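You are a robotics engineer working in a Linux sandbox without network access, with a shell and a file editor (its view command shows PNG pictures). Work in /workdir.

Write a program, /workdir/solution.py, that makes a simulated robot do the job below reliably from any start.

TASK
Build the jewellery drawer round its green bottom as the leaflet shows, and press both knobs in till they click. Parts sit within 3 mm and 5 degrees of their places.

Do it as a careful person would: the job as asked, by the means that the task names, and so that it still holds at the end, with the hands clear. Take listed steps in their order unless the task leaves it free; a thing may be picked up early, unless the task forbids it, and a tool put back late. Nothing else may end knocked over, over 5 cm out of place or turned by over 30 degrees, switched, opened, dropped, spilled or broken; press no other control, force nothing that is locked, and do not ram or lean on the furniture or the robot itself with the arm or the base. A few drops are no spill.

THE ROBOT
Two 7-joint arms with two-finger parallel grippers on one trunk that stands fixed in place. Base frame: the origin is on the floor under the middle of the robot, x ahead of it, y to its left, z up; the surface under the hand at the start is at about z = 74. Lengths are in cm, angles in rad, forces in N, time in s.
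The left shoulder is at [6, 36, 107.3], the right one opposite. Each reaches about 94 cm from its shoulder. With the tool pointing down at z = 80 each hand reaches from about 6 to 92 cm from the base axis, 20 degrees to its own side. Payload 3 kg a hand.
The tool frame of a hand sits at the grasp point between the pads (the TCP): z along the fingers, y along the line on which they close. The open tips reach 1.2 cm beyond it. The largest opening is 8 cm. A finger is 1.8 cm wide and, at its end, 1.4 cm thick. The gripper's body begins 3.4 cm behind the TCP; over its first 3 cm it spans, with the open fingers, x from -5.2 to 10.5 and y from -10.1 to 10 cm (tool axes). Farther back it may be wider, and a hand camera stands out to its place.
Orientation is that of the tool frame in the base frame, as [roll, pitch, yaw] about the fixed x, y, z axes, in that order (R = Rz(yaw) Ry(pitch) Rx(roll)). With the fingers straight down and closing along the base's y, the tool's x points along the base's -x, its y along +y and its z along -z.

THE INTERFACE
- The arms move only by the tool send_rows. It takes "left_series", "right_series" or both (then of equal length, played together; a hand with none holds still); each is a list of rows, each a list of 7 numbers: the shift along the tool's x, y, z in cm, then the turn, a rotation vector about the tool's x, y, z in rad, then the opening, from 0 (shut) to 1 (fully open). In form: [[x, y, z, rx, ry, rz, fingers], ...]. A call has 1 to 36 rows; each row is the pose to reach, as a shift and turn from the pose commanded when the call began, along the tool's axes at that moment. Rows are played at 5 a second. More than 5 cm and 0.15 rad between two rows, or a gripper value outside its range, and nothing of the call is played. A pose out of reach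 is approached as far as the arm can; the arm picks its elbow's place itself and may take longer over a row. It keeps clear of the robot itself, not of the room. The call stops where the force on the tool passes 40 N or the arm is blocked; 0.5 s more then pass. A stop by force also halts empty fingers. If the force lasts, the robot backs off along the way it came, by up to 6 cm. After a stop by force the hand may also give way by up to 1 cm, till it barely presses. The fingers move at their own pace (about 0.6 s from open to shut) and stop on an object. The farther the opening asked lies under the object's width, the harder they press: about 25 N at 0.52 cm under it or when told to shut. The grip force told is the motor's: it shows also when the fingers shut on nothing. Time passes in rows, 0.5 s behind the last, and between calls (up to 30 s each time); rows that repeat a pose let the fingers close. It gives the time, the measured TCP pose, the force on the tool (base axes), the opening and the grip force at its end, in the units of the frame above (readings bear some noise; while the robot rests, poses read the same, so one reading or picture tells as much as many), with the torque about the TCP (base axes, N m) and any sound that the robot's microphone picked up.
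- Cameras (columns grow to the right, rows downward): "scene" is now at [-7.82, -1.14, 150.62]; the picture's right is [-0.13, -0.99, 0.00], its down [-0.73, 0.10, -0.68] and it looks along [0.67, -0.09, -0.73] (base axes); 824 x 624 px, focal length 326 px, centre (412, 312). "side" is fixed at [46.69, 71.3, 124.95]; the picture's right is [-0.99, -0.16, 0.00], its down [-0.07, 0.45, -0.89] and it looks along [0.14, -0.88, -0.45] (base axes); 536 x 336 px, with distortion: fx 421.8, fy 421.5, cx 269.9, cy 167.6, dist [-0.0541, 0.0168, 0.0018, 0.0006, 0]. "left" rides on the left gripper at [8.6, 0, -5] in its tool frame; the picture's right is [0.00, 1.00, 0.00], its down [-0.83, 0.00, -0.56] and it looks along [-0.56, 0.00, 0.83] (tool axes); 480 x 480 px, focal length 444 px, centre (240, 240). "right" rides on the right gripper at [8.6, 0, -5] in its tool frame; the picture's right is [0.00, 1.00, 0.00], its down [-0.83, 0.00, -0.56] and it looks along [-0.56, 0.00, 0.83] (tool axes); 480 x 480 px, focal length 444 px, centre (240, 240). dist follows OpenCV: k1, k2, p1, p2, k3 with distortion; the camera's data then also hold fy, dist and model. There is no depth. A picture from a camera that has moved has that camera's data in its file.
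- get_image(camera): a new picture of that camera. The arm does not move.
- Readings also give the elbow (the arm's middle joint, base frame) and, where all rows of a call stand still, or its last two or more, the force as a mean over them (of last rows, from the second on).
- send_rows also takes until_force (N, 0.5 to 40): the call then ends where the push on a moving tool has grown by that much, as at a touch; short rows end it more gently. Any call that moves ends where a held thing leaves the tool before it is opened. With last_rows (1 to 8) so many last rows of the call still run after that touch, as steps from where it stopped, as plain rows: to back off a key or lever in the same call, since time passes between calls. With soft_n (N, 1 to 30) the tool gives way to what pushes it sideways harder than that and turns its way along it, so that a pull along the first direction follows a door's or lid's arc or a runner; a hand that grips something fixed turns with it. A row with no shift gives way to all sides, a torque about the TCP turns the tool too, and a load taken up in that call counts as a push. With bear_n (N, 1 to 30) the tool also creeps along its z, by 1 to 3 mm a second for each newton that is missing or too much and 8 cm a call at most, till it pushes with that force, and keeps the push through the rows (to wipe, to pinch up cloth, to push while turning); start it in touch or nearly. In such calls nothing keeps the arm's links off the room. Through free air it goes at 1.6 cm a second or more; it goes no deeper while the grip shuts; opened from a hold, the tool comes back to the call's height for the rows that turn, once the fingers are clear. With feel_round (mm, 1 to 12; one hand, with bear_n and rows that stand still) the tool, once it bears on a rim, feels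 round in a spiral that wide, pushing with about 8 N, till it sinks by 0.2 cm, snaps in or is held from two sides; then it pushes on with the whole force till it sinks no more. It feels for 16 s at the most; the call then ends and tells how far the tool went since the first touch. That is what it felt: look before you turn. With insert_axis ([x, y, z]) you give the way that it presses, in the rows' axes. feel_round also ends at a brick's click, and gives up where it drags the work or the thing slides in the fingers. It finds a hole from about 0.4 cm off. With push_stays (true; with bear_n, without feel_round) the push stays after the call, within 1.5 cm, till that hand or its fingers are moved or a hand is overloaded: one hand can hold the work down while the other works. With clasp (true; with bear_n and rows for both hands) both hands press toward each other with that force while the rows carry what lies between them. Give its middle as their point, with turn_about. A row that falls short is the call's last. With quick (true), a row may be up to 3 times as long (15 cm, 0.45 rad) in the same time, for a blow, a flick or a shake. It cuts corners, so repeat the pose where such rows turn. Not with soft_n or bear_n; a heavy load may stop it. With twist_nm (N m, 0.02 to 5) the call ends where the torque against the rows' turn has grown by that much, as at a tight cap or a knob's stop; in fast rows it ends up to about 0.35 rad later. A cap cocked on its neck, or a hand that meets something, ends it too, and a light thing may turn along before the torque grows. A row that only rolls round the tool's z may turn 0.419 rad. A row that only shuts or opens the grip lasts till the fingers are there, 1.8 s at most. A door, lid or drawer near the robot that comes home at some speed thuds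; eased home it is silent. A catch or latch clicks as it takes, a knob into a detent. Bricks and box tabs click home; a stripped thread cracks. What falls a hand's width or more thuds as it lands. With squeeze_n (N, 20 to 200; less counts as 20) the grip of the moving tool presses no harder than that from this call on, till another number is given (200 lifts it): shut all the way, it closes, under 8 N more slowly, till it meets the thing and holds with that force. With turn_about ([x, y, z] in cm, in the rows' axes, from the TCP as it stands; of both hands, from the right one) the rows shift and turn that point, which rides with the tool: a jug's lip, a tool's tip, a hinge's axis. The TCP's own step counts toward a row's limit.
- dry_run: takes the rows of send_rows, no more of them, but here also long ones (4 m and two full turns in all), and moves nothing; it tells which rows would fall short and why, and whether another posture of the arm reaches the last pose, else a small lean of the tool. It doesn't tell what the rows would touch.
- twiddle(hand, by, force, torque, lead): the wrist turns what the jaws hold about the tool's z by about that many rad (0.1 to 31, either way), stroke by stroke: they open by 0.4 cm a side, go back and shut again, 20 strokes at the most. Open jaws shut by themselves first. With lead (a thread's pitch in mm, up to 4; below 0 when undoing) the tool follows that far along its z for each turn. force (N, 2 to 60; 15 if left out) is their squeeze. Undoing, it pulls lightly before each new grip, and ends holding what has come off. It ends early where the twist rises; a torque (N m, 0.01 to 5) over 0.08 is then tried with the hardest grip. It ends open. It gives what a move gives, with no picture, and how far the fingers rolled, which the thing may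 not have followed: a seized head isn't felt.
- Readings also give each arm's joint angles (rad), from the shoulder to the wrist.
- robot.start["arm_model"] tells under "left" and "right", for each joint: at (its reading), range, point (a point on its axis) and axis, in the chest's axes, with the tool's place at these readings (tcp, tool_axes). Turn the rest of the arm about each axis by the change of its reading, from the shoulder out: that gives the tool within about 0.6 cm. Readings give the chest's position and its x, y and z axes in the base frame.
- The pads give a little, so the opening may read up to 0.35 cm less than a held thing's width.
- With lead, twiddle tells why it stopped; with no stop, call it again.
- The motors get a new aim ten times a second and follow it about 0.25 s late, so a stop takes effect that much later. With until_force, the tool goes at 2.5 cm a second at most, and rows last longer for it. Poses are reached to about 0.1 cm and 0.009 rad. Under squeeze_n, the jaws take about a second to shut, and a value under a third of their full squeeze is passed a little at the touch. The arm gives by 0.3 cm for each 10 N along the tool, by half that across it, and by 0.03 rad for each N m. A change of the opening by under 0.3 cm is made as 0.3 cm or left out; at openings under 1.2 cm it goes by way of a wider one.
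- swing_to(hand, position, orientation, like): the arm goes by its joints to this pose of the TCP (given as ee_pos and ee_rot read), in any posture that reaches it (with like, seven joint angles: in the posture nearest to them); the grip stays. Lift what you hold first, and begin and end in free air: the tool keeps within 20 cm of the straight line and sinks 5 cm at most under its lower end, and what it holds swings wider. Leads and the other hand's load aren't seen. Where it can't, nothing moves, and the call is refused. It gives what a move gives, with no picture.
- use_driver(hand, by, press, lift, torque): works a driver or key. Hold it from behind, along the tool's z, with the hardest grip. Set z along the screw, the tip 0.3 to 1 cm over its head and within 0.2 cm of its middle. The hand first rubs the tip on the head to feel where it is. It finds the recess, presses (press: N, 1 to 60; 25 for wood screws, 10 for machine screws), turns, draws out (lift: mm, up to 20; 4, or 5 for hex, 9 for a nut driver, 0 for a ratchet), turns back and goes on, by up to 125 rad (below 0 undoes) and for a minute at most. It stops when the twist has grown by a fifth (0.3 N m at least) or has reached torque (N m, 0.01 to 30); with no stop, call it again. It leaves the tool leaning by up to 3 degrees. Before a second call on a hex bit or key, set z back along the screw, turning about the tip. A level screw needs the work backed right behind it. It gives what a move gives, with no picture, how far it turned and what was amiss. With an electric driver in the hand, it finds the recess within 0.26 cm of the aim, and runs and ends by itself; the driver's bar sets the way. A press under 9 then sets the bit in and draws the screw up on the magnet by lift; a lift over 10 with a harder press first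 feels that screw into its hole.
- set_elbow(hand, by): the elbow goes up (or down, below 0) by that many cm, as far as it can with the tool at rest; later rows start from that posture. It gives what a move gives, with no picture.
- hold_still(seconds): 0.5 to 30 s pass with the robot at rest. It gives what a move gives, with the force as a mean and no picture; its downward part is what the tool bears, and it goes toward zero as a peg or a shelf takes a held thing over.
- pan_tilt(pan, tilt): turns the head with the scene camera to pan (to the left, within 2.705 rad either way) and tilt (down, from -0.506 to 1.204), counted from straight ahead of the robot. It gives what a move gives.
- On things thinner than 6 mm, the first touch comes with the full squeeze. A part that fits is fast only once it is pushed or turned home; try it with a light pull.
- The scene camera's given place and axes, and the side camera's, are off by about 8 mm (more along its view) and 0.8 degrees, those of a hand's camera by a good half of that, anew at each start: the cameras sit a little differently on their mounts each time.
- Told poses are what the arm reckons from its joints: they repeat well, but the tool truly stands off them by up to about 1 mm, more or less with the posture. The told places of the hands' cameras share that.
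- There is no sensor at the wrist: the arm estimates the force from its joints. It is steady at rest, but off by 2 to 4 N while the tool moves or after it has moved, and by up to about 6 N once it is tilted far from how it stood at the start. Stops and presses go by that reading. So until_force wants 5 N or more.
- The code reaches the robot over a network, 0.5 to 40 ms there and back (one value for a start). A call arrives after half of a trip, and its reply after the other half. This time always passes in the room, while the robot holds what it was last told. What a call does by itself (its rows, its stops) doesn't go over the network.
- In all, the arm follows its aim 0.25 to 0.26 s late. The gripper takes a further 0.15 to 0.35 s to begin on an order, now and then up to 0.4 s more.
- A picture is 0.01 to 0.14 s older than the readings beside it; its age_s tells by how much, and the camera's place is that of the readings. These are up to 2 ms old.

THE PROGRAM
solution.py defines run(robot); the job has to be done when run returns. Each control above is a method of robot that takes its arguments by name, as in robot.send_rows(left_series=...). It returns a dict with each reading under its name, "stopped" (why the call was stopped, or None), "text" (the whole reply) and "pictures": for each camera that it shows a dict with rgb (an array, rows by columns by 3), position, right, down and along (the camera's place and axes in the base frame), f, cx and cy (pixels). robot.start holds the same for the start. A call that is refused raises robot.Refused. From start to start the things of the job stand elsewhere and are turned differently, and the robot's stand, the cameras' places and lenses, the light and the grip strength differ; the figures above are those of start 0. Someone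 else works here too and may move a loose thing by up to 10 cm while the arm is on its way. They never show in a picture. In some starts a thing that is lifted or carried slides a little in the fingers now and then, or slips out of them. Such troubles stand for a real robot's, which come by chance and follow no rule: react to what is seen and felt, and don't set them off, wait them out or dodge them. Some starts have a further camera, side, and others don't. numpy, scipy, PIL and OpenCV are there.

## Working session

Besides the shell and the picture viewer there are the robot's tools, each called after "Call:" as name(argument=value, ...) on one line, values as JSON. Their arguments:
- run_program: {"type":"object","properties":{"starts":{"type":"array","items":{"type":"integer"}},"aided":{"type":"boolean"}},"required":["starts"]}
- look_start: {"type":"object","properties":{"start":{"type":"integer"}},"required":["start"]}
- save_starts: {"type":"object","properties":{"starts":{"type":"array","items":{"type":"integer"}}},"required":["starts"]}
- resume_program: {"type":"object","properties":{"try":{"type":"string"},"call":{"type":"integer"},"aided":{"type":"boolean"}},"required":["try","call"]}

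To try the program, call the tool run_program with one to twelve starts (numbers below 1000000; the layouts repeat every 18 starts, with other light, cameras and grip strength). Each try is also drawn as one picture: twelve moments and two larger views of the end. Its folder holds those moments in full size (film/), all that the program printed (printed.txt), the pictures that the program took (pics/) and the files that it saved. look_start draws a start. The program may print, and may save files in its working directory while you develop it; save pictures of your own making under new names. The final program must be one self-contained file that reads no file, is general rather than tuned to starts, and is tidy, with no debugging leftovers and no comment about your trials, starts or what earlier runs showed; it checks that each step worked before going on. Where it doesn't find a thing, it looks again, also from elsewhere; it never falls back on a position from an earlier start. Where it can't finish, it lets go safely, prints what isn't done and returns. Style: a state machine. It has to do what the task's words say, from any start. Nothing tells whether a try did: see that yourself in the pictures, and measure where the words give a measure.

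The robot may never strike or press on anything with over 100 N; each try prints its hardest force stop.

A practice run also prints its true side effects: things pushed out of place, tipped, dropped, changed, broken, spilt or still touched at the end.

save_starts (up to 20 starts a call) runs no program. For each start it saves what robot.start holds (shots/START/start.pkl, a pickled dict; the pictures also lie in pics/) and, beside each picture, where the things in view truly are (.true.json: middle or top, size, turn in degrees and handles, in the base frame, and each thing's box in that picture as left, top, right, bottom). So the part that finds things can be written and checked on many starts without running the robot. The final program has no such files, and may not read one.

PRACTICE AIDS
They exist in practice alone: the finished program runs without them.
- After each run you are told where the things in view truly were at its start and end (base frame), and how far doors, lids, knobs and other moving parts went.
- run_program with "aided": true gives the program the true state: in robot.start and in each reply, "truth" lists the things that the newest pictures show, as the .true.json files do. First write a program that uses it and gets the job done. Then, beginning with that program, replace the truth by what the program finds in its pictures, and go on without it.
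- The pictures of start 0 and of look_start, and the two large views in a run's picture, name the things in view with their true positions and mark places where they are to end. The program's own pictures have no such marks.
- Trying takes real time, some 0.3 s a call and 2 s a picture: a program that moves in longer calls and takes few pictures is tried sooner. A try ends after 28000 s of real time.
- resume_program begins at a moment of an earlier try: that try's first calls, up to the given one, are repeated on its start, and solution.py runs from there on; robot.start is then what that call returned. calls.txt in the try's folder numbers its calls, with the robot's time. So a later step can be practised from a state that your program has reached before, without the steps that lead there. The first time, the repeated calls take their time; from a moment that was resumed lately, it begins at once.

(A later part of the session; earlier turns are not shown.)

```bash
cd /workdir && wc -l dev/*.py && cat dev/p0_math.py dev/p1_shapes.py
```

```text
    45 dev/ba.py
    50 dev/base0.py
    12 dev/ex1.py
    32 dev/ex2.py
    32 dev/ex3.py
    25 dev/ex4.py
    40 dev/ex5.py
    39 dev/ex6.py
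    15 dev/layouts.py
    27 dev/meas.py
    16 dev/mont.py
    53 dev/off.py
    86 dev/p0_math.py
   283 dev/p1_shapes.py
   370 dev/p2_vision.py
   130 dev/p3_arm.py
   293 dev/p4_plan.py
   478 dev/p5_job.py
  2026 total
"""Builds the jewellery drawer round its green bottom, in the order of the leaflet.

Every part has a solid model. The hand cameras are calibrated on a first survey, the models are
found in the survey by colour and then fitted to the edges in close pictures: on the table, in
the fingers and in the drawer. A state machine fetches, fits and checks one part after another.

Lengths are in cm, angles in rad, forces in N; poses are 4 x 4 matrices.
"""
import collections
import functools
import itertools
from dataclasses import dataclass, field

import cv2
import numpy as np
from scipy import ndimage
from scipy.optimize import least_squares
from scipy.spatial import ConvexHull, cKDTree
from scipy.spatial.transform import Rotation

TABLE = 74.0
X, Y, Z = np.eye(3)


class Trouble(Exception):
    """A step did not work out; the text says what was seen or felt."""


# ------------------------------------------------------------------------------------------ poses

def pose_of(position=(0, 0, 0), turn=(0, 0, 0)):
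    pose = np.eye(4)
    pose[:3, :3] = Rotation.from_rotvec(turn).as_matrix()
    pose[:3, 3] = position
    return pose


def shift(x=0.0, y=0.0, z=0.0):
    return pose_of((x, y, z))


def spin(axis, angle):
    return pose_of(turn=np.multiply(axis, angle))


def inverse(pose):
    return np.linalg.inv(pose)


def carry(pose, points):
    return np.asarray(points) @ pose[:3, :3].T + pose[:3, 3]


def turn_of(pose):
    return Rotation.from_matrix(pose[:3, :3]).as_rotvec()


def yaw_of(pose):
    return np.arctan2(pose[1, 0], pose[0, 0])


def wrap(angle):
    return (angle + np.pi) % (2 * np.pi) - np.pi


def norm(vectors):
    return np.linalg.norm(vectors, axis=-1)


def unit(vectors):
    return vectors / np.maximum(norm(vectors), 1e-9)[..., None]


def apart(first, second):
    """Distance and angle between two poses."""
    step = inverse(first) @ second
    return norm(step[:3, 3]), norm(turn_of(step))


def nudged(pose, step, centre):
    """The pose after a shift (step[:3]) and a turn (step[3:]) about a centre."""
    return pose_of(centre + step[:3], step[3:]) @ pose_of(-centre) @ pose


DOWN = spin(Y, np.pi)

# ----------------------------------------------------------------------------------------- shapes

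class Hull:
    """A convex solid."""

    def __init__(self, corners):
        self.corners = np.array(corners, float)
        planes = ConvexHull(self.corners).equations
        planes = planes[np.unique(planes.round(4) + 0.0, axis=0, return_index=True)[1]]
        self.normals, self.limits = planes[:, :3], -planes[:, 3]

    def distance(self, points):
        """How far points lie outside (roughly so off the edges); below zero they are inside."""
        return (points @ self.normals.T - self.limits).max(-1)

    def span(self, points, ways, grow=0.0):
        """Where the lines points + t * ways enter and leave the solid."""
        rate = ways @ self.normals.T
        rate = np.where(np.abs(rate) < 1e-9, 1e-9, rate)
        meet = (self.limits + grow - points @ self.normals.T) / rate
        return np.where(rate < 0, meet, -np.inf).max(-1), np.where(rate > 0, meet, np.inf).min(-1)

    def moved(self, pose):
        return Hull(carry(pose, self.corners))


def box(x, y, z):
    """A block; each extent is a (low, high) pair or a half width."""
    return Hull(list(itertools.product(*[e if np.ndim(e) else (-e, e) for e in (x, y, z)])))


def loft(*sections):
    """The solid through level outlines, each given as (points, height)."""
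    return Hull([(x, y, height) for outline, height in sections for x, y in outline])


def ring(radius, half_x=0.0, half_y=0.0):
    """A circle, or a rectangle with round corners."""
    angles = (np.arange(16) + 0.5) * np.pi / 8
    return [(radius * np.cos(a) + half_x * np.sign(np.cos(a)),
             radius * np.sin(a) + half_y * np.sign(np.sin(a))) for a in angles]


def rod(diameter, low, high):
    return loft((ring(diameter / 2), low), (ring(diameter / 2), high))


def dovetail(neck, wide, depth, low=0.8, high=5.0):
    """A tapered dovetail with its neck at y = 0, widening toward +y."""
    def outline(less):
        return [(s * (w - less) / 2, y) for s in (-1, 1)
                for w, y in ((neck - (wide - neck) * 0.04 / depth, -0.04), (wide, depth))]
    return loft((outline(0.22), low), (outline(0.0), high))


def facing(hull, x, y, angle):
    return hull.moved(shift(x, y) @ spin(Z, angle))


class Shape:
    """Convex solids less convex cuts; painted names the solids that have the colour, if not all."""

    def __init__(self, solids, cuts=(), colour="wood", bevel=0.0, painted=None):
        self.solids, self.cuts, self.colour, self.bevel = list(solids), list(cuts), colour, bevel
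        self.painted = painted or self.solids
        self.corners = np.vstack([solid.corners for solid in self.solids])
        self.low, self.high = self.corners.min(0), self.corners.max(0)
        self.middle, self.size = (self.low + self.high) / 2, self.high - self.low
        self.bounds = box(*zip(self.low, self.high))

    def distance(self, points):
        return np.min([solid.distance(points) for solid in self.solids], axis=0)

    def contains(self, points):
        inside = self.distance(points) < 0
        for cut in self.cuts:
            inside &= cut.distance(points) > 0
        return inside

    def hides(self, points, eye):
        """Which of the points cannot be seen from the eye through this shape."""
        ways = unit(eye - points)
        enter, leave = self.bounds.span(points, ways)
        near = np.flatnonzero((leave > enter) & (leave > 0) & (enter < norm(eye - points)))
        hidden = np.zeros(len(points), bool)
        if len(near):
            hollows = [cut.span(points[near], ways[near], 0.01) for cut in self.cuts]
            for solid in self.solids:
                enter, leave = solid.span(points[near], ways[near], -0.005)
                enter = np.maximum(enter, 0.0)
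                struck = leave - enter > 0.03
                for start, end in hollows:
                    struck &= (start > enter) | (end < leave)
                hidden[near] |= struck
        return hidden

    def skin(self):
        """Points spread over the bounding block."""
        return wire([self.bounds], 0.7)

    def filling(self):
        """Points spread through the inside."""
        points = np.random.default_rng(0).uniform(self.low, self.high, (400, 3))
        return points[self.contains(points)]

    def edges(self):
        """Rows of [point, tangent, normals of its two faces, their widths lost to a bevel]."""
        faces = [(normal, limit, hull) for hull in self.solids + self.cuts
                 for normal, limit in zip(hull.normals, hull.limits)]
        quarters = np.array([(-1, -1), (-1, 1), (1, -1), (1, 1)])
        spacing = np.clip(self.size.max() / 30, 0.12, 0.35)
        rows = []
        for (first, limit1, hull1), (second, limit2, hull2) in itertools.combinations(faces, 2):
            if abs(first @ second) > 0.998:
                continue
            tangent = unit(np.cross(first, second))
            dual = np.linalg.inv([first, second, tangent])
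            origin = dual @ [limit1, limit2, 0]
            starts, ends = zip(*[hull.span(origin, tangent, 1e-4) for hull in (hull1, hull2)])
            length = min(ends) - max(starts)
            if length < 0.1:
                continue
            count = int(max(np.ceil(length / spacing), min(4, length / 0.09)))
            points = origin + np.outer(max(starts) + length * (np.arange(count) + 0.5) / count, tangent)
            filled = self.contains(points[:, None] + 0.008 * unit(quarters @ dual.T[:2]))
            for point, fill in zip(points, filled):
                if fill.sum() in (1, 3):
                    ridge = fill.sum() == 1
                    signs = -quarters[fill.argmax()] if ridge else quarters[fill.argmin()]
                    normals = [signs[0] * first, signs[1] * second]
                    bevel = self.bevel * (hull1 is hull2 is self.solids[0])
                    rows.append([point, tangent, *normals, *np.multiply(normals, bevel)])
        return np.array(rows)


def make_face():
    cuts = [box(9.7, (0.4, 1), (-1, 0.55))]
    for side in (-1, 1):
        cuts += [facing(dovetail(0.66, 0.98, 0.72, high=5.02), 9.8 * side, 0.8, np.pi),
                 facing(dovetail(0.64, 0.88, 0.52, high=5.02), 5.8 * side, -0.8, 0)]
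        cuts += [facing(cut, 3.2 * side, 0.8, np.pi) for cut in GROOVE]
    return Shape([box(11.3, 0.8, (0, 5))], cuts, "brown", 0.08)


def make_side(inward):
    turn = inward * np.pi / 2
    cuts = [box((0.1 * inward, inward), (-7.0, 5.62), (-1, 0.55)),
            facing(dovetail(0.64, 0.88, 0.52, high=5.02), 0.5 * inward, 5.7, turn)]
    cuts += [facing(cut, 0.5 * inward, -0.7, turn) for cut in GROOVE]
    tail = facing(dovetail(0.6, 0.96, 0.75), 0, -6.55, np.pi)
    return Shape([box(0.5, (-6.55, 7.3), (0, 5)), tail], cuts, "wood", 0.06)


def make_end():
    cuts = [box(9.3, (-1, -0.1), (-1, 0.55))]
    cuts += [facing(cut, u, -0.5, 0) for u in (-3.2, 3.2) for cut in GROOVE]
    tails = [facing(dovetail(0.6, 0.86, 0.55), 9.25 * side, 0, -side * np.pi / 2) for side in (-1, 1)]
    return Shape([box(9.25, 0.5, (0, 5))] + tails, cuts, "wood", 0.06)


def make_roll():
    arch = [(0.9 * np.cos(a), 1.8 + 0.9 * np.sin(a)) for a in np.linspace(0, np.pi, 9)]
    section = arch + [(-0.9, 0), (0.9, 0)]
    return Shape([Hull([(x, y, z) for x in (-2.85, 2.85) for y, z in section])], colour="red")


def make_pillow():
    rounded = [(ring(0.7 * np.cos(a), 0.6, 1.75), 2.95 + 0.7 * np.sin(a)) for a in (0, 0.45, 0.9, 1.35)]
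    cushion = loft((ring(0.7, 0.6, 1.75), 0.3), *rounded)
    return Shape([cushion, box(2.85, 2.75, (0, 0.4))], colour="red", painted=[cushion])


def make_bottom():
    felt = box(9.25, 5.85, (0.4, 0.52))
    return Shape([felt, box(9.65, 6.25, (0, 0.5))], colour="green", painted=[felt])


def make_leaflet():
    def prism(*section):
        return Hull([(x, y, z) for x in (-21.2, 21.2) for y, z in section])
    return Shape([prism((0, 0), (15.2, 26.4), (26, 0))], colour="white",
                 painted=[prism((0, 0), (4, 7), (4, 0))])


def make_pull():
    outline = [(side * x, y) for side in (-1, 1) for x, y in ((0.6, -1), (0.8, -0.6), (0.3, 0.5))]
    tail = facing(dovetail(0.6, 0.84, 0.5, low=0, high=4.2), 0, 0.5, 0)
    return Shape([loft((outline, 0), (outline, 4.2)), tail])


def make_fingers(gap):
    """The fingers in the tool frame, two solids each."""
    def section(side, half, thick, depth):
        return [(x, side * (gap / 2 + y)) for x in (-half, half) for y in (0, thick)], depth
    return [loft(*[section(side, *size) for size in sizes]) for side in (-1, 1)
            for sizes in ([(0.65, 1.4, 1.15), (0.9, 1.4, 0.85), (0.9, 1.4, -0.6)],
                          [(0.9, 1.4, -0.55), (1.05, 2.5, -2.2), (1.05, 2.6, -3.4)])]


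def wire(solids, spacing):
    """Points along all lines between the corners of each solid."""
    lines = [np.linspace(a, b, 2 + int(norm(b - a) / spacing))
             for solid in solids for a, b in itertools.combinations(solid.corners, 2)]
    points = np.vstack(lines)
    return points[np.unique(np.rint(points * 2 / spacing), axis=0, return_index=True)[1]]


@functools.lru_cache(maxsize=None)
def hand_points(gap):
    """Points all over the hand in the tool frame, and the room that each of them needs."""
    body = [Hull([(s * x, y, -h) for s in (-1, 1) for x, h in ((1.85, 3.4), (2.3, 4.5), (2.3, 10.5))
                  for y in (-10.2, 10.2)]),
            Hull([(x, y, -h) for x, h in ((9.4, 4.9), (10.6, 6.5), (7, 4.9), (2, 6), (2, 9), (9, 8.5))
                  for y in (-1.4, 1.4)]),
            box((-5.2, -2), 1.6, (-8, -4.5))]
    wrist = [box(4.5, 4.5, (-14, -10)), box(6, 6, (-28, -14))]
    groups = [wire(make_fingers(gap), 0.35), wire(body, 0.9), wire(wrist, 2.5)]
    return np.vstack(groups), np.repeat([0.08, 0.35, 1.0], [len(group) for group in groups])


GROOVE = [box(0.34, (-0.1, 0.33), (0.3, 5.1))]
SHAPES = {
    "bottom": make_bottom(),
    "face": make_face(),
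    "left side": make_side(1),
    "right side": make_side(-1),
    "end": make_end(),
    "long divider": Shape([box(9.6, 0.3, (0, 2.5))],
                          [box((u - 0.34, u + 0.34), 1, (1.25, 3)) for u in (-3.2, 3.2)], "orange", 0.05),
    "short divider": Shape([box(0.3, 6.2, (0, 2.5))], [box(1, 0.34, (-1, 1.25))], "orange", 0.05),
    "roll": make_roll(),
    "pillow": make_pillow(),
    "cover": Shape([box(3.3, 2.75, (0.6, 1.0)), box(2.825, 2.725, (0, 0.7))], [rod(0.65, -1, 2)]),
    "knob": Shape([rod(1.3, 0.9, 1.95), rod(1.05, 0.6, 1.0), rod(0.5, 0, 0.7)], colour="black"),
    "pull": make_pull(),
    "stand": Shape([box(4, 1.5, (0, 1.15))],
                   [box((x - 0.37, x + 0.37), 0.37, (0.3, 2)) for x in (-2.5, 2.5)], "tan"),
    "leaflet": make_leaflet(),
}


@dataclass(eq=False)
class Thing:
    kind: str
    pose: np.ndarray
    shape: Shape = None

    def __post_init__(self):
        self.shape = self.shape or SHAPES[self.kind]

    @property
    def middle(self):
        return carry(self.pose, self.shape.middle)

    def distance(self, points):
        return self.shape.distance(carry(inverse(self.pose), points))

    def overlap(self, other):
        """The share of this thing that lies inside another."""
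        return np.mean(other.distance(carry(self.pose, self.shape.filling)) < 0)


def room(points, scene, margins=0.0):
    """The least distance from points to the things of a scene, less each point's margin."""
    least = 4.0
    margins = np.broadcast_to(margins, len(points))
    for thing in scene:
        local = carry(inverse(thing.pose), points)
        near = (abs(local - thing.shape.middle) - thing.shape.size / 2).max(1) - margins < least
        if near.any():
            least = min(least, (thing.shape.distance(local[near]) - margins[near]).min())
    return least


def hand_room(tool, gap, scene):
    """How much room the hand has to spare at a pose; below zero it would touch something."""
    points, margins = hand_points(round(min(gap, 8), 1))
    points = carry(tool, points)
    return min(room(points, scene, margins), (points[:, 2] - margins).min() - TABLE)
```

```bash
cd /workdir && cat dev/p4_plan.py dev/p3_arm.py
```

```text
# ------------------------------------------------------------------------------------ the leaflet

@dataclass
class Step:
    """One part's place in the drawer: u runs along the face, v from front to back.

    mates name the parts that guide it, each with a point (u, v) and the ways in which it guides.
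    entry is the height over its seat at which the part first meets another, release the height at
    which the fingers have to let go, dodge a shift that keeps it off a wall on the way in.
    """
    name: str
    kind: str
    place: tuple
    mates: list
    entry: float
    release: float = 0.0
    dodge: tuple = (0, 0)
    hold: int = 0
    press: float = 0.0


def leaflet_steps():
    sides = (("left", -1), ("right", 1))

    def walls(u, v, left, right, front, back):
        return ([(name, u, v + d, "u") for name in (left, right) for d in (-2, 2)]
                + [(name, u + d, v, "v") for name in (front, back) for d in (-2, 2)])

    steps = [Step("face", "face", (0, -6.7, 0), [("bottom", u, -6, "uv") for u in (-9, 9)], 1.0, dodge=(0, -0.25))]
    for (name, s), guide in zip(sides, ("face", "left side")):
        mates = [("face", 9.8 * s, -6.3, "uv"), (guide, 9.8 * s, 6.4, "u"), ("bottom", 9.8 * s, 6.4, "u")]
        steps.append(Step(f"{name} side", f"{name} side", (9.8 * s, 0.7, 0), mates, 5.0, dodge=(0, 0.12)))
    steps += [Step("end", "end", (0, 6.4, 0), [(f"{n} side", 9.6 * s, 6.4, "uv") for n, s in sides], 5.0),
              Step("long divider", "long divider", (0, 0, 0.5),
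                   [(f"{n} side", 9.5 * s, 0, "uv") for n, s in sides], 4.5)]
    for name, s in sides:
        mates = [("face", 3.2 * s, -6, "uv"), ("end", 3.2 * s, 6, "uv"), ("long divider", 3.2 * s, 0, "u")]
        steps.append(Step(f"{name} divider", "short divider", (3.2 * s, 0, 0.5), mates, 4.5))
    for name, v, front, back, release, dodge, hold in (
            ("back roll", -1.25, "long divider", "long divider", 1.35, (0.2, 0), 0),
            ("middle roll", -3.1, "back roll", "face", 1.55, (0.2, 0), 0),
            ("front roll", -4.95, "face", "face", 2.45, (0.2, 0.2), 1)):
        mates = walls(-6.4, v, "left side", "left divider", front, back)
        steps.append(Step(name, "roll", (-6.4, v, 0.5), mates, 4.5, release, dodge, hold))
    steps.append(Step("pillow", "pillow", (6.4, -3.1, 0.5),
                      walls(6.4, -3.1, "right divider", "right side", "face", "long divider"), 4.5, 0.9, (-0.2, 0.2)))
    for name, s, wall in (("front", -1, "face"), ("back", 1, "end")):
        mates = walls(0, 3.1 * s, "left divider", "right divider", wall, "long divider")
        steps.append(Step(f"{name} cover", "cover", (0, 3.1 * s, 2.4), mates, 2.6, 0.35, (0, -0.2 * s)))
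    for name, s in (("front", -1), ("back", 1)):
        mates = [(f"{name} cover", u, 3.1 * s, "uv") for u in (-2, 2)]
        steps.append(Step(f"{name} knob", "knob", (0, 3.1 * s, 2.8), mates, 0.6, press=30))
    for name, s in sides:
        mates = [("face", 5.8 * s + d, -7.3, "uv") for d in (-2, 2)]
        steps.append(Step(f"{name} pull", "pull", (5.8 * s, -8.0, 0.8), mates, 4.2, 1.2, (0, -0.1), press=20))
    return steps


STEPS = leaflet_steps()
PLACES = {"bottom": np.eye(4), **{step.name: shift(*step.place) for step in STEPS}}

STANDING, RACKED = shift(z=TABLE), shift(z=TABLE + 0.3)
LYING = shift(z=TABLE + 0.65) @ spin(Y, np.pi / 2) @ shift(z=-1.425)
KIT = [  # what looks alike, how many there are, how it rests
    (["leaflet"], 1, STANDING), (["bottom"], 1, STANDING), (["face"], 1, STANDING), (["end"], 1, RACKED),
    (["left side", "right side"], 2, RACKED), (["long divider"], 1, RACKED), (["short divider"], 2, RACKED),
    (["pillow"], 1, STANDING), (["roll"], 3, STANDING), (["cover"], 2, STANDING), (["stand"], 1, STANDING),
    (["pull"], 2, STANDING), (["knob"], 2, LYING)]
RACKS = [(["end"], 1.5), (["long divider"], 1.1), (["left side", "right side", "short divider"], 1.2)]
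LIKE_TURNED = {"long divider": 2, "short divider": 2, "roll": 2, "pillow": 2, "cover": 2, "knob": 8}

ALONG_X, ALONG_Y = np.pi / 2, 0.0
HOLDS = {  # where the fingertips go, the way they close, the width between them
    "face": [((0, 0, 3.2), ALONG_Y, 1.6)],
    "left side": [((0, -2.0, 3.2), ALONG_X, 1.0)],
    "right side": [((0, -2.0, 3.2), ALONG_X, 1.0)],
    "end": [((0, 0, 3.2), ALONG_Y, 1.0)],
    "long divider": [((0, 0, 1.15), ALONG_Y, 0.6)],
    "short divider": [((0, 1.6, 1.15), ALONG_X, 0.6)],
    "roll": [((0, 0, 1.35), ALONG_Y, 1.8), ((0, 0, 2.2), ALONG_X, 5.7)],
    "pillow": [((0, 0, 2.3), ALONG_X, 2.6), ((0, 0, 2.0), ALONG_Y, 4.9)],
    "cover": [((0, 0, 0.45), ALONG_X, 6.6), ((0, 0, 0.3), ALONG_Y, 5.5)],
    "knob": [((0, 0, 0.95), ALONG_Y, 1.3)],
    "pull": [((0, 0, 3.15), ALONG_Y, 2.0), ((0, -0.5, 2.8), ALONG_X, 1.6)],
}


# --------------------------------------------------------------------------------------- planning

@dataclass
class Grip:
    """The tool's pose in a thing's frame."""
    tool: np.ndarray
    width: float
    cost: float = 0.0
    opening: float = 8.0


@dataclass
class Seat:
    """Where a carried thing goes: a pose beside the anchors, which are looked at again on the way."""
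    locate: callable
    anchors: list = field(default_factory=list)
    entry: float = 0.5
    release: float = 0.0
    dodge: tuple = (0, 0, 0)
    step: Step = None
    rests: np.ndarray = field(default_factory=lambda: np.eye(4))


@dataclass
class Move:
    thing: Thing
    arm: Arm
    grip: Grip
    seat: Seat


def upright(thing):
    return thing.pose[2, 2] > 0.95


def upright_grips(thing, holds=None):
    """Grips from above, straight or leaning about the line on which the fingers close."""
    options = HOLDS[thing.kind]
    turns = np.arange(8) * np.pi / 4 if thing.kind == "knob" else (0, np.pi)
    for index, turn, lean in itertools.product(holds or range(len(options)), turns,
                                               (0, -0.15, 0.15, -0.3, 0.3, -0.45, 0.45, 0.6)):
        tips, across, width = options[index]
        tool = (pose_of(tips + 0.6 * abs(np.sin(lean)) * Z) @ spin(Z, across + turn) @ spin(Y, lean)
                @ DOWN @ shift(z=-1.2))
        tail_hidden = thing.kind.endswith("side") and tool[1, 0] > 0
        yield Grip(tool, width, 4 * abs(lean) + index + 1.5 * tail_hidden)


def lying_grips(leans):
    """Grips across the head of a lying knob; a lean above zero lifts the camera's side."""
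    for lean in leans:
        turn = 0.0 if lean >= 0 else np.pi
        tool = spin(Z, turn) @ spin(Y, lean) @ DOWN
        tips = carry(tool, [(x, 0, z) for x in (-1, 1) for x, z in ((0.65 * x, 1.15), (0.9 * x, 0.85))])
        tool = shift(z=TABLE + 0.13 - tips[:, 2].min()) @ tool
        yield Grip(inverse(LYING) @ tool, 1.3)


def free_opening(thing, grip, scene):
    """The widest useful opening with which the hand gets to a grip and up again, or None."""
    tool = thing.pose @ grip.tool
    way = [tool, tool @ shift(z=-2), tool @ shift(z=-4.5), tool @ shift(z=-9), shift(z=2.5) @ tool]
    for margin in (0.7, 0.45, 0.25):
        opening = min(grip.width + 2 * margin, 8)
        if all(hand_room(pose, opening, scene) >= 0 for pose in way):
            return opening
    return None


def plan_move(thing, grips, seats, arms, scene):
    """The best way to take a thing to one of the seats, or None; the first arm is preferred."""
    scene = [other for other in scene if other is not thing]
    places = [(seat, shift(z=seat.release) @ seat.locate()) for seat in seats]
    options = []
    for arm, grip in itertools.product(arms, list(grips)):
        pick = thing.pose @ grip.tool
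        first = min(arm.slack(pick), arm.slack(pick @ shift(z=-9)))
        for seat, place in places if first > 0 else ():
            second = arm.slack(place @ grip.tool)
            if second > 0:
                swing = abs(arm.bearings(pick)[0] - arm.bearings(place @ grip.tool)[0])
                strain = 0.15 * max(3 - first, 0) + 0.2 * max(4 - second, 0)
                options.append((grip.cost + strain + 0.1 * swing + 0.2 * (arm is not arms[0]), arm, grip, seat, place))
    openings = {}
    for _, arm, grip, seat, place in sorted(options, key=lambda option: option[0]):
        if id(grip) not in openings:
            openings[id(grip)] = free_opening(thing, grip, scene)
        if openings[id(grip)] and all(hand_room(shift(z=up) @ place @ grip.tool, grip.width + 0.5, scene) >= 0
                                      for up in (0, 2)):
            return Move(thing, arm, Grip(grip.tool, grip.width, grip.cost, openings[id(grip)]), seat)
    return None


def guided_pose(step, built):
    """The pose at which a part best meets its mates as they now stand."""
    frame = built["bottom"].pose
    rows, offsets = list(0.01 * np.eye(3)), [0.0] * 3
    for name, u, v, ways in step.mates:
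        moved = carry(inverse(frame) @ drawer_frame(name, built[name], frame), [u, v, 0]) - [u, v, 0]
        for axis, row in enumerate(([1, 0, -v], [0, 1, u])):
            if "uv"[axis] in ways:
                rows.append(row)
                offsets.append(moved[axis])
    du, dv, turn = np.linalg.lstsq(np.array(rows), np.array(offsets), rcond=None)[0]
    return level(frame) @ shift(du, dv) @ spin(Z, turn) @ PLACES[step.name]


def level(pose):
    return pose_of(pose[:3, 3], yaw_of(pose) * Z)


def drawer_frame(name, thing, near):
    """The drawer's frame as one built-in part has it, of the like ones the nearest to a given frame."""
    count = LIKE_TURNED.get(thing.kind, 1)
    turn = yaw_of(near) - yaw_of(thing.pose)
    turn = turn if thing.kind == "knob" else np.rint(turn * count / (2 * np.pi)) * 2 * np.pi / count
    return level(thing.pose @ spin(Z, turn)) @ inverse(PLACES[name])


DRAWER = Shape([box(10.3, (-6, 8), (0, 5)), box(11.3, (-7.5, -5.9), (0, 5)), box(6.6, (-9, -7), (0, 5))])
DRAWER_POINTS = wire(DRAWER.solids, 0.7)


def swept(start, goal):
    """Points along the rim of the bottom on its way from one pose to another."""
    turn, way = wrap(yaw_of(goal) - yaw_of(start)), goal[:3, 3] - start[:3, 3]
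    skin = SHAPES["bottom"].skin
    return np.vstack([carry(nudged(start, t * np.r_[way, turn * Z], start[:3, 3]), skin[::2])
                      for t in np.linspace(0, 1, 3 + int(norm(way) / 3 + abs(turn) * 5))])


def in_the_way(things, start, site):
    """The things that lie on the bottom, on its way to a site or where the drawer will stand."""
    way, drawer = swept(start, site), Thing("drawer", site, DRAWER)
    return [thing for thing in things if room(way, [thing]) < 0.3 * (apart(start, site)[0] > 0.01)
            or (thing.kind != "face" and room(carry(thing.pose, thing.shape.skin), [drawer]) < 0.8)
            or room(carry(thing.pose, thing.shape.skin), [Thing("bottom", shift(z=0.4) @ start)]) < 0]


def plan_site(bottom, loose, fixed, arms):
    """Where to build: near the bottom, in reach of both hands, with room for them all round."""
    leaflet = next(thing for thing in fixed if thing.kind == "leaflet")
    start = bottom.pose
    askew = wrap(-np.pi / 2 - yaw_of(start))
    turns = {0.0, askew, *np.linspace(0, askew, 1 + int(abs(askew) / 0.2))}
    options = []
    for dx, dy, turn in itertools.product(np.arange(-14, 7), np.arange(-12, 16), turns):
        site = nudged(start, np.r_[dx, dy, 0, turn * Z], start[:3, 3])
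        cost = (np.hypot(dx, dy) + 8 * abs(turn)) * 0.3 + 1.5 * bool(dx or dy or turn)
        cost += 12 * max(abs(askew - turn) - 0.3, 0)
        for arm in arms:
            far = norm(carry(site, [(u, v, 0) for u in (-8, 8) for v in (-3, 2)])[:, :2] - arm.shoulder[:2]).max()
            cost += 0.4 * max(far - 76, 0) + 0.8 * max(far - 80, 0)
        options.append((cost, site))
    best, least = None, np.inf
    for cost, site in sorted(options, key=lambda option: option[0]):
        if cost > least:
            break
        hands = [site @ shift(0, 6.4, 4.4) @ DOWN] + [site @ shift(u, -1, 4.4) @ spin(Z, ALONG_X) @ DOWN for u in (-9.8, 9.8)]
        if (room(carry(site, DRAWER_POINTS), fixed) > 1.2 and min(hand_room(hand, 2, [leaflet]) for hand in hands) > 1.2
                and room(swept(start, site), fixed) > -0.01):
            cost += sum(6 if thing.kind == "face" else 2.5 for thing in in_the_way(loose, start, site))
            if cost < least:
                best, least = site, cost
    if best is None:
        raise Trouble("there is no room to build the drawer")
    return best


def plan_route(arm, goal, scene, load=None):
    """Waypoints to a goal: up, over everything and down. load are points in the tool frame."""
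    start = arm.aim
    hang = max(1.5, *(-carry(pose, load)[:, 2].min() + pose[2, 3] for pose in (start, goal))) if load is not None else 3.0
    best, most = None, -np.inf
    for extra, back in ((0, 0), (0, 6), (5, 0), (5, 12), (14, 8), (24, 0)):
        height = TABLE + 6.8 + hang + extra
        ends = [shift(z=max(height - pose[2, 3], 0)) @ pose for pose in (start, goal)]
        route = [ends[0], *[shift(x=-back) @ end for end in ends if back], ends[1], goal]
        poses = [pose for a, b in zip(route[:-2], route[1:-1]) for pose in arm.between(a, b, 3, 0.2)]
        spare = min(min(hand_room(pose, arm.opening, scene), arm.slack(pose) + 1.8,
                        4 if load is None else room(carry(pose, load), scene)) for pose in poses)
        if spare > most:
            best, most = route, spare
        if spare > 0.8:
            break
    if most < -0.3:
        raise Trouble(f"the {arm.name} hand finds no free way")
    return best


def vantages(arm, target, distance, scene, count):
    """Poses from which the hand's camera sees a point steeply from above, well apart from each other."""
    heading = arm.bearings(arm.aim)[0]
    options = []
    for turn, slant in itertools.product(np.arange(-5, 6) * np.pi / 6, (0.05, 0.2, 0.35, 0.5, 0.65, 0.8)):
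        pose = arm.aiming(target, distance, heading + turn, slant)
        if arm.slack(pose) > 1:
            options.append((slant + 0.2 * abs(arm.bearings(pose)[0] - heading), pose))
    chosen = []
    for _, pose in sorted(options, key=lambda option: option[0]):
        eyes = [(other @ arm.mount)[:3, 3] for other in chosen]
        if (len(chosen) < count and all(norm((pose @ arm.mount)[:3, 3] - eye) > 0.4 * distance for eye in eyes)
                and hand_room(pose, 8, scene) > 1.5):
            chosen.append(pose)
    return chosen

# ------------------------------------------------------------------------------------------- arms

class Arm:
    """One arm with its gripper and its camera."""

    FLANGE, WRIST_OFFSET, SPAN = 20.68, 8.8, 71.9
    ROLL_RANGE = 2.65

    def __init__(self, robot, name):
        self.robot, self.name = robot, name
        self.side = 1 if name == "left" else -1
        self.shoulder = np.array([6.0, 36.0 * self.side, 107.3])
        self.read(robot.start)
        self.aim = self.pose
        self.opening = min(self.gap, 8.0)
        self.mount = inverse(self.pose) @ told_pose(robot.start["pictures"][name])
        self.correction = np.eye(4)
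        self.mat = np.log([87, 116, 117])
        self.rest = shift(52, 50 * self.side, 106) @ DOWN

    def read(self, reply):
        self.reply = reply
        self.pose = pose_of(reply[self.name + "_ee_pos"], Rotation.from_euler(
            "xyz", reply[self.name + "_ee_rot"]).as_rotvec())
        self.gap = reply[self.name + "_finger_gap"]
        self.force = np.array(reply[self.name + "_ft_force"])
        self.joints = np.array(reply[self.name + "_joint angles"])

    def look(self):
        picture = self.robot.get_image(camera=self.name)["pictures"][self.name]
        return View(picture, self)

    def aiming(self, target, distance, yaw=0.0, slant=0.0):
        """The tool pose at which the camera looks at a point, slanting ahead from straight down."""
        camera = (pose_of(target) @ spin(Z, yaw) @ spin(Y, np.pi - slant) @ spin(Z, np.pi / 2)
                  @ shift(z=-distance))
        return camera @ inverse(self.mount)

    def bearings(self, pose):
        """The tool's turn about the vertical, unwound to suit the wrist; its lean; the wrist's roll."""
        rotation = Rotation.from_matrix((pose @ DOWN)[:3, :3])
        _, _, z, w = rotation.as_quat()
        wrist = carry(pose, [0, 0, -self.FLANGE]) - self.shoulder
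        middle = np.arctan2(wrist[1], wrist[0]) - self.side * np.pi / 4
        roll = wrap(2 * np.arctan2(z, w) - middle)
        lean = (Rotation.from_rotvec(-(middle + roll) * Z) * rotation).as_rotvec()
        return middle + roll, lean, roll

    def slack(self, pose):
        """How far within the arm's reach a pose lies; below zero it is out of reach."""
        wrist = carry(inverse(pose), self.shoulder) + [0, 0, self.FLANGE]
        stretch = np.hypot(norm(wrist[:2]) - self.WRIST_OFFSET, wrist[2])
        roll = self.bearings(pose)[2]
        return min(self.SPAN - 1.2 - stretch, stretch - 26, 20 * (self.ROLL_RANGE - abs(roll)))

    def between(self, start, goal, stride=4.0, turn=0.12):
        """Evenly spaced poses after start up to goal."""
        (yaw0, lean0, _), (yaw1, lean1, _) = self.bearings(start), self.bearings(goal)
        if apart(start, goal)[1] < 0.3:
            yaw1 = yaw0 + wrap(yaw1 - yaw0)
        way = goal[:3, 3] - start[:3, 3]
        angle = np.hypot(yaw1 - yaw0, norm(lean1 - lean0))
        count = int(np.ceil(max(norm(way) / stride, angle / turn, 1) - 1e-6))
        return [pose_of(start[:3, 3] + t * way, (yaw0 + t * (yaw1 - yaw0)) * Z)
                @ pose_of(turn=lean0 + t * (lean1 - lean0)) @ DOWN
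                for t in np.arange(1, count + 1) / count]

    def play(self, poses, **options):
        """Runs through the poses; tells whether the arm got to the last without a stop."""
        for first in range(0, len(poses), 36):
            chunk = poses[first:first + 36]
            steps = [inverse(self.aim) @ pose for pose in chunk]
            rows = [[*step[:3, 3], *turn, self.opening / 8] for step, turn in zip(steps, unwound(steps))]
            self.read(self.robot.send_rows(**{self.name + "_series": np.array(rows).tolist()}, **options))
            self.aim = chunk[-1]
            if self.reply["stopped"] or "out of reach" in self.reply["text"]:
                self.aim = self.pose
                return False
        return True

    def move(self, *goals, stride=4.0, dwell=1, **options):
        poses, start = [], self.aim
        for goal in goals:
            poses += self.between(start, goal, stride, min(0.12, 0.05 * stride + 0.01))
            start = goal
        return self.play(poses + [start] * dwell, **options)

    def go(self, *goals, **options):
        """A move through free air, which must not be cut short."""
        if not self.move(*goals, **options):
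            raise Trouble(f"the {self.name} arm was stopped: {self.reply['stopped'] or 'out of reach'}")

    def feel(self, goal, force=7, stride=0.2):
        """A slow move that ends at a touch; tells whether there was one."""
        return not self.move(goal, stride=stride, until_force=force)

    def trim(self):
        """Lets the next move make up for half of the present error, other than in height."""
        error = self.pose @ inverse(self.aim)
        step = np.r_[(self.pose[:3, 3] - self.aim[:3, 3]) * [1, 1, 0], turn_of(error)]
        self.aim = nudged(self.aim, 0.55 * step, self.aim[:3, 3])

    def settle(self, goal, points):
        """Goes to a pose and corrects till the points (tool frame) are level with their places."""
        self.go(goal, stride=0.6)
        for _ in range(5):
            if norm((carry(self.pose, points) - carry(goal, points))[:, :2]).max() < 0.04:
                break
            self.trim()
            self.go(goal)

    def grip(self, opening, **options):
        self.opening = float(np.clip(opening, 0, 8))
        self.play([self.aim] * 6, **options)


def unwound(steps):
    """Rotation vectors of a series of poses, kept continuous past half a turn."""
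    turns, last = [], np.zeros(3)
    for step in steps:
        turn = turn_of(step)
        last = min(turn, turn - 2 * np.pi * unit(turn), key=lambda option: norm(option - last))
        turns.append(last)
    return turns


def told_pose(picture):
    axes = np.array([picture["right"], picture["down"], picture["along"]]).T
    return pose_of(picture["position"], Rotation.from_matrix(axes).as_rotvec())
```

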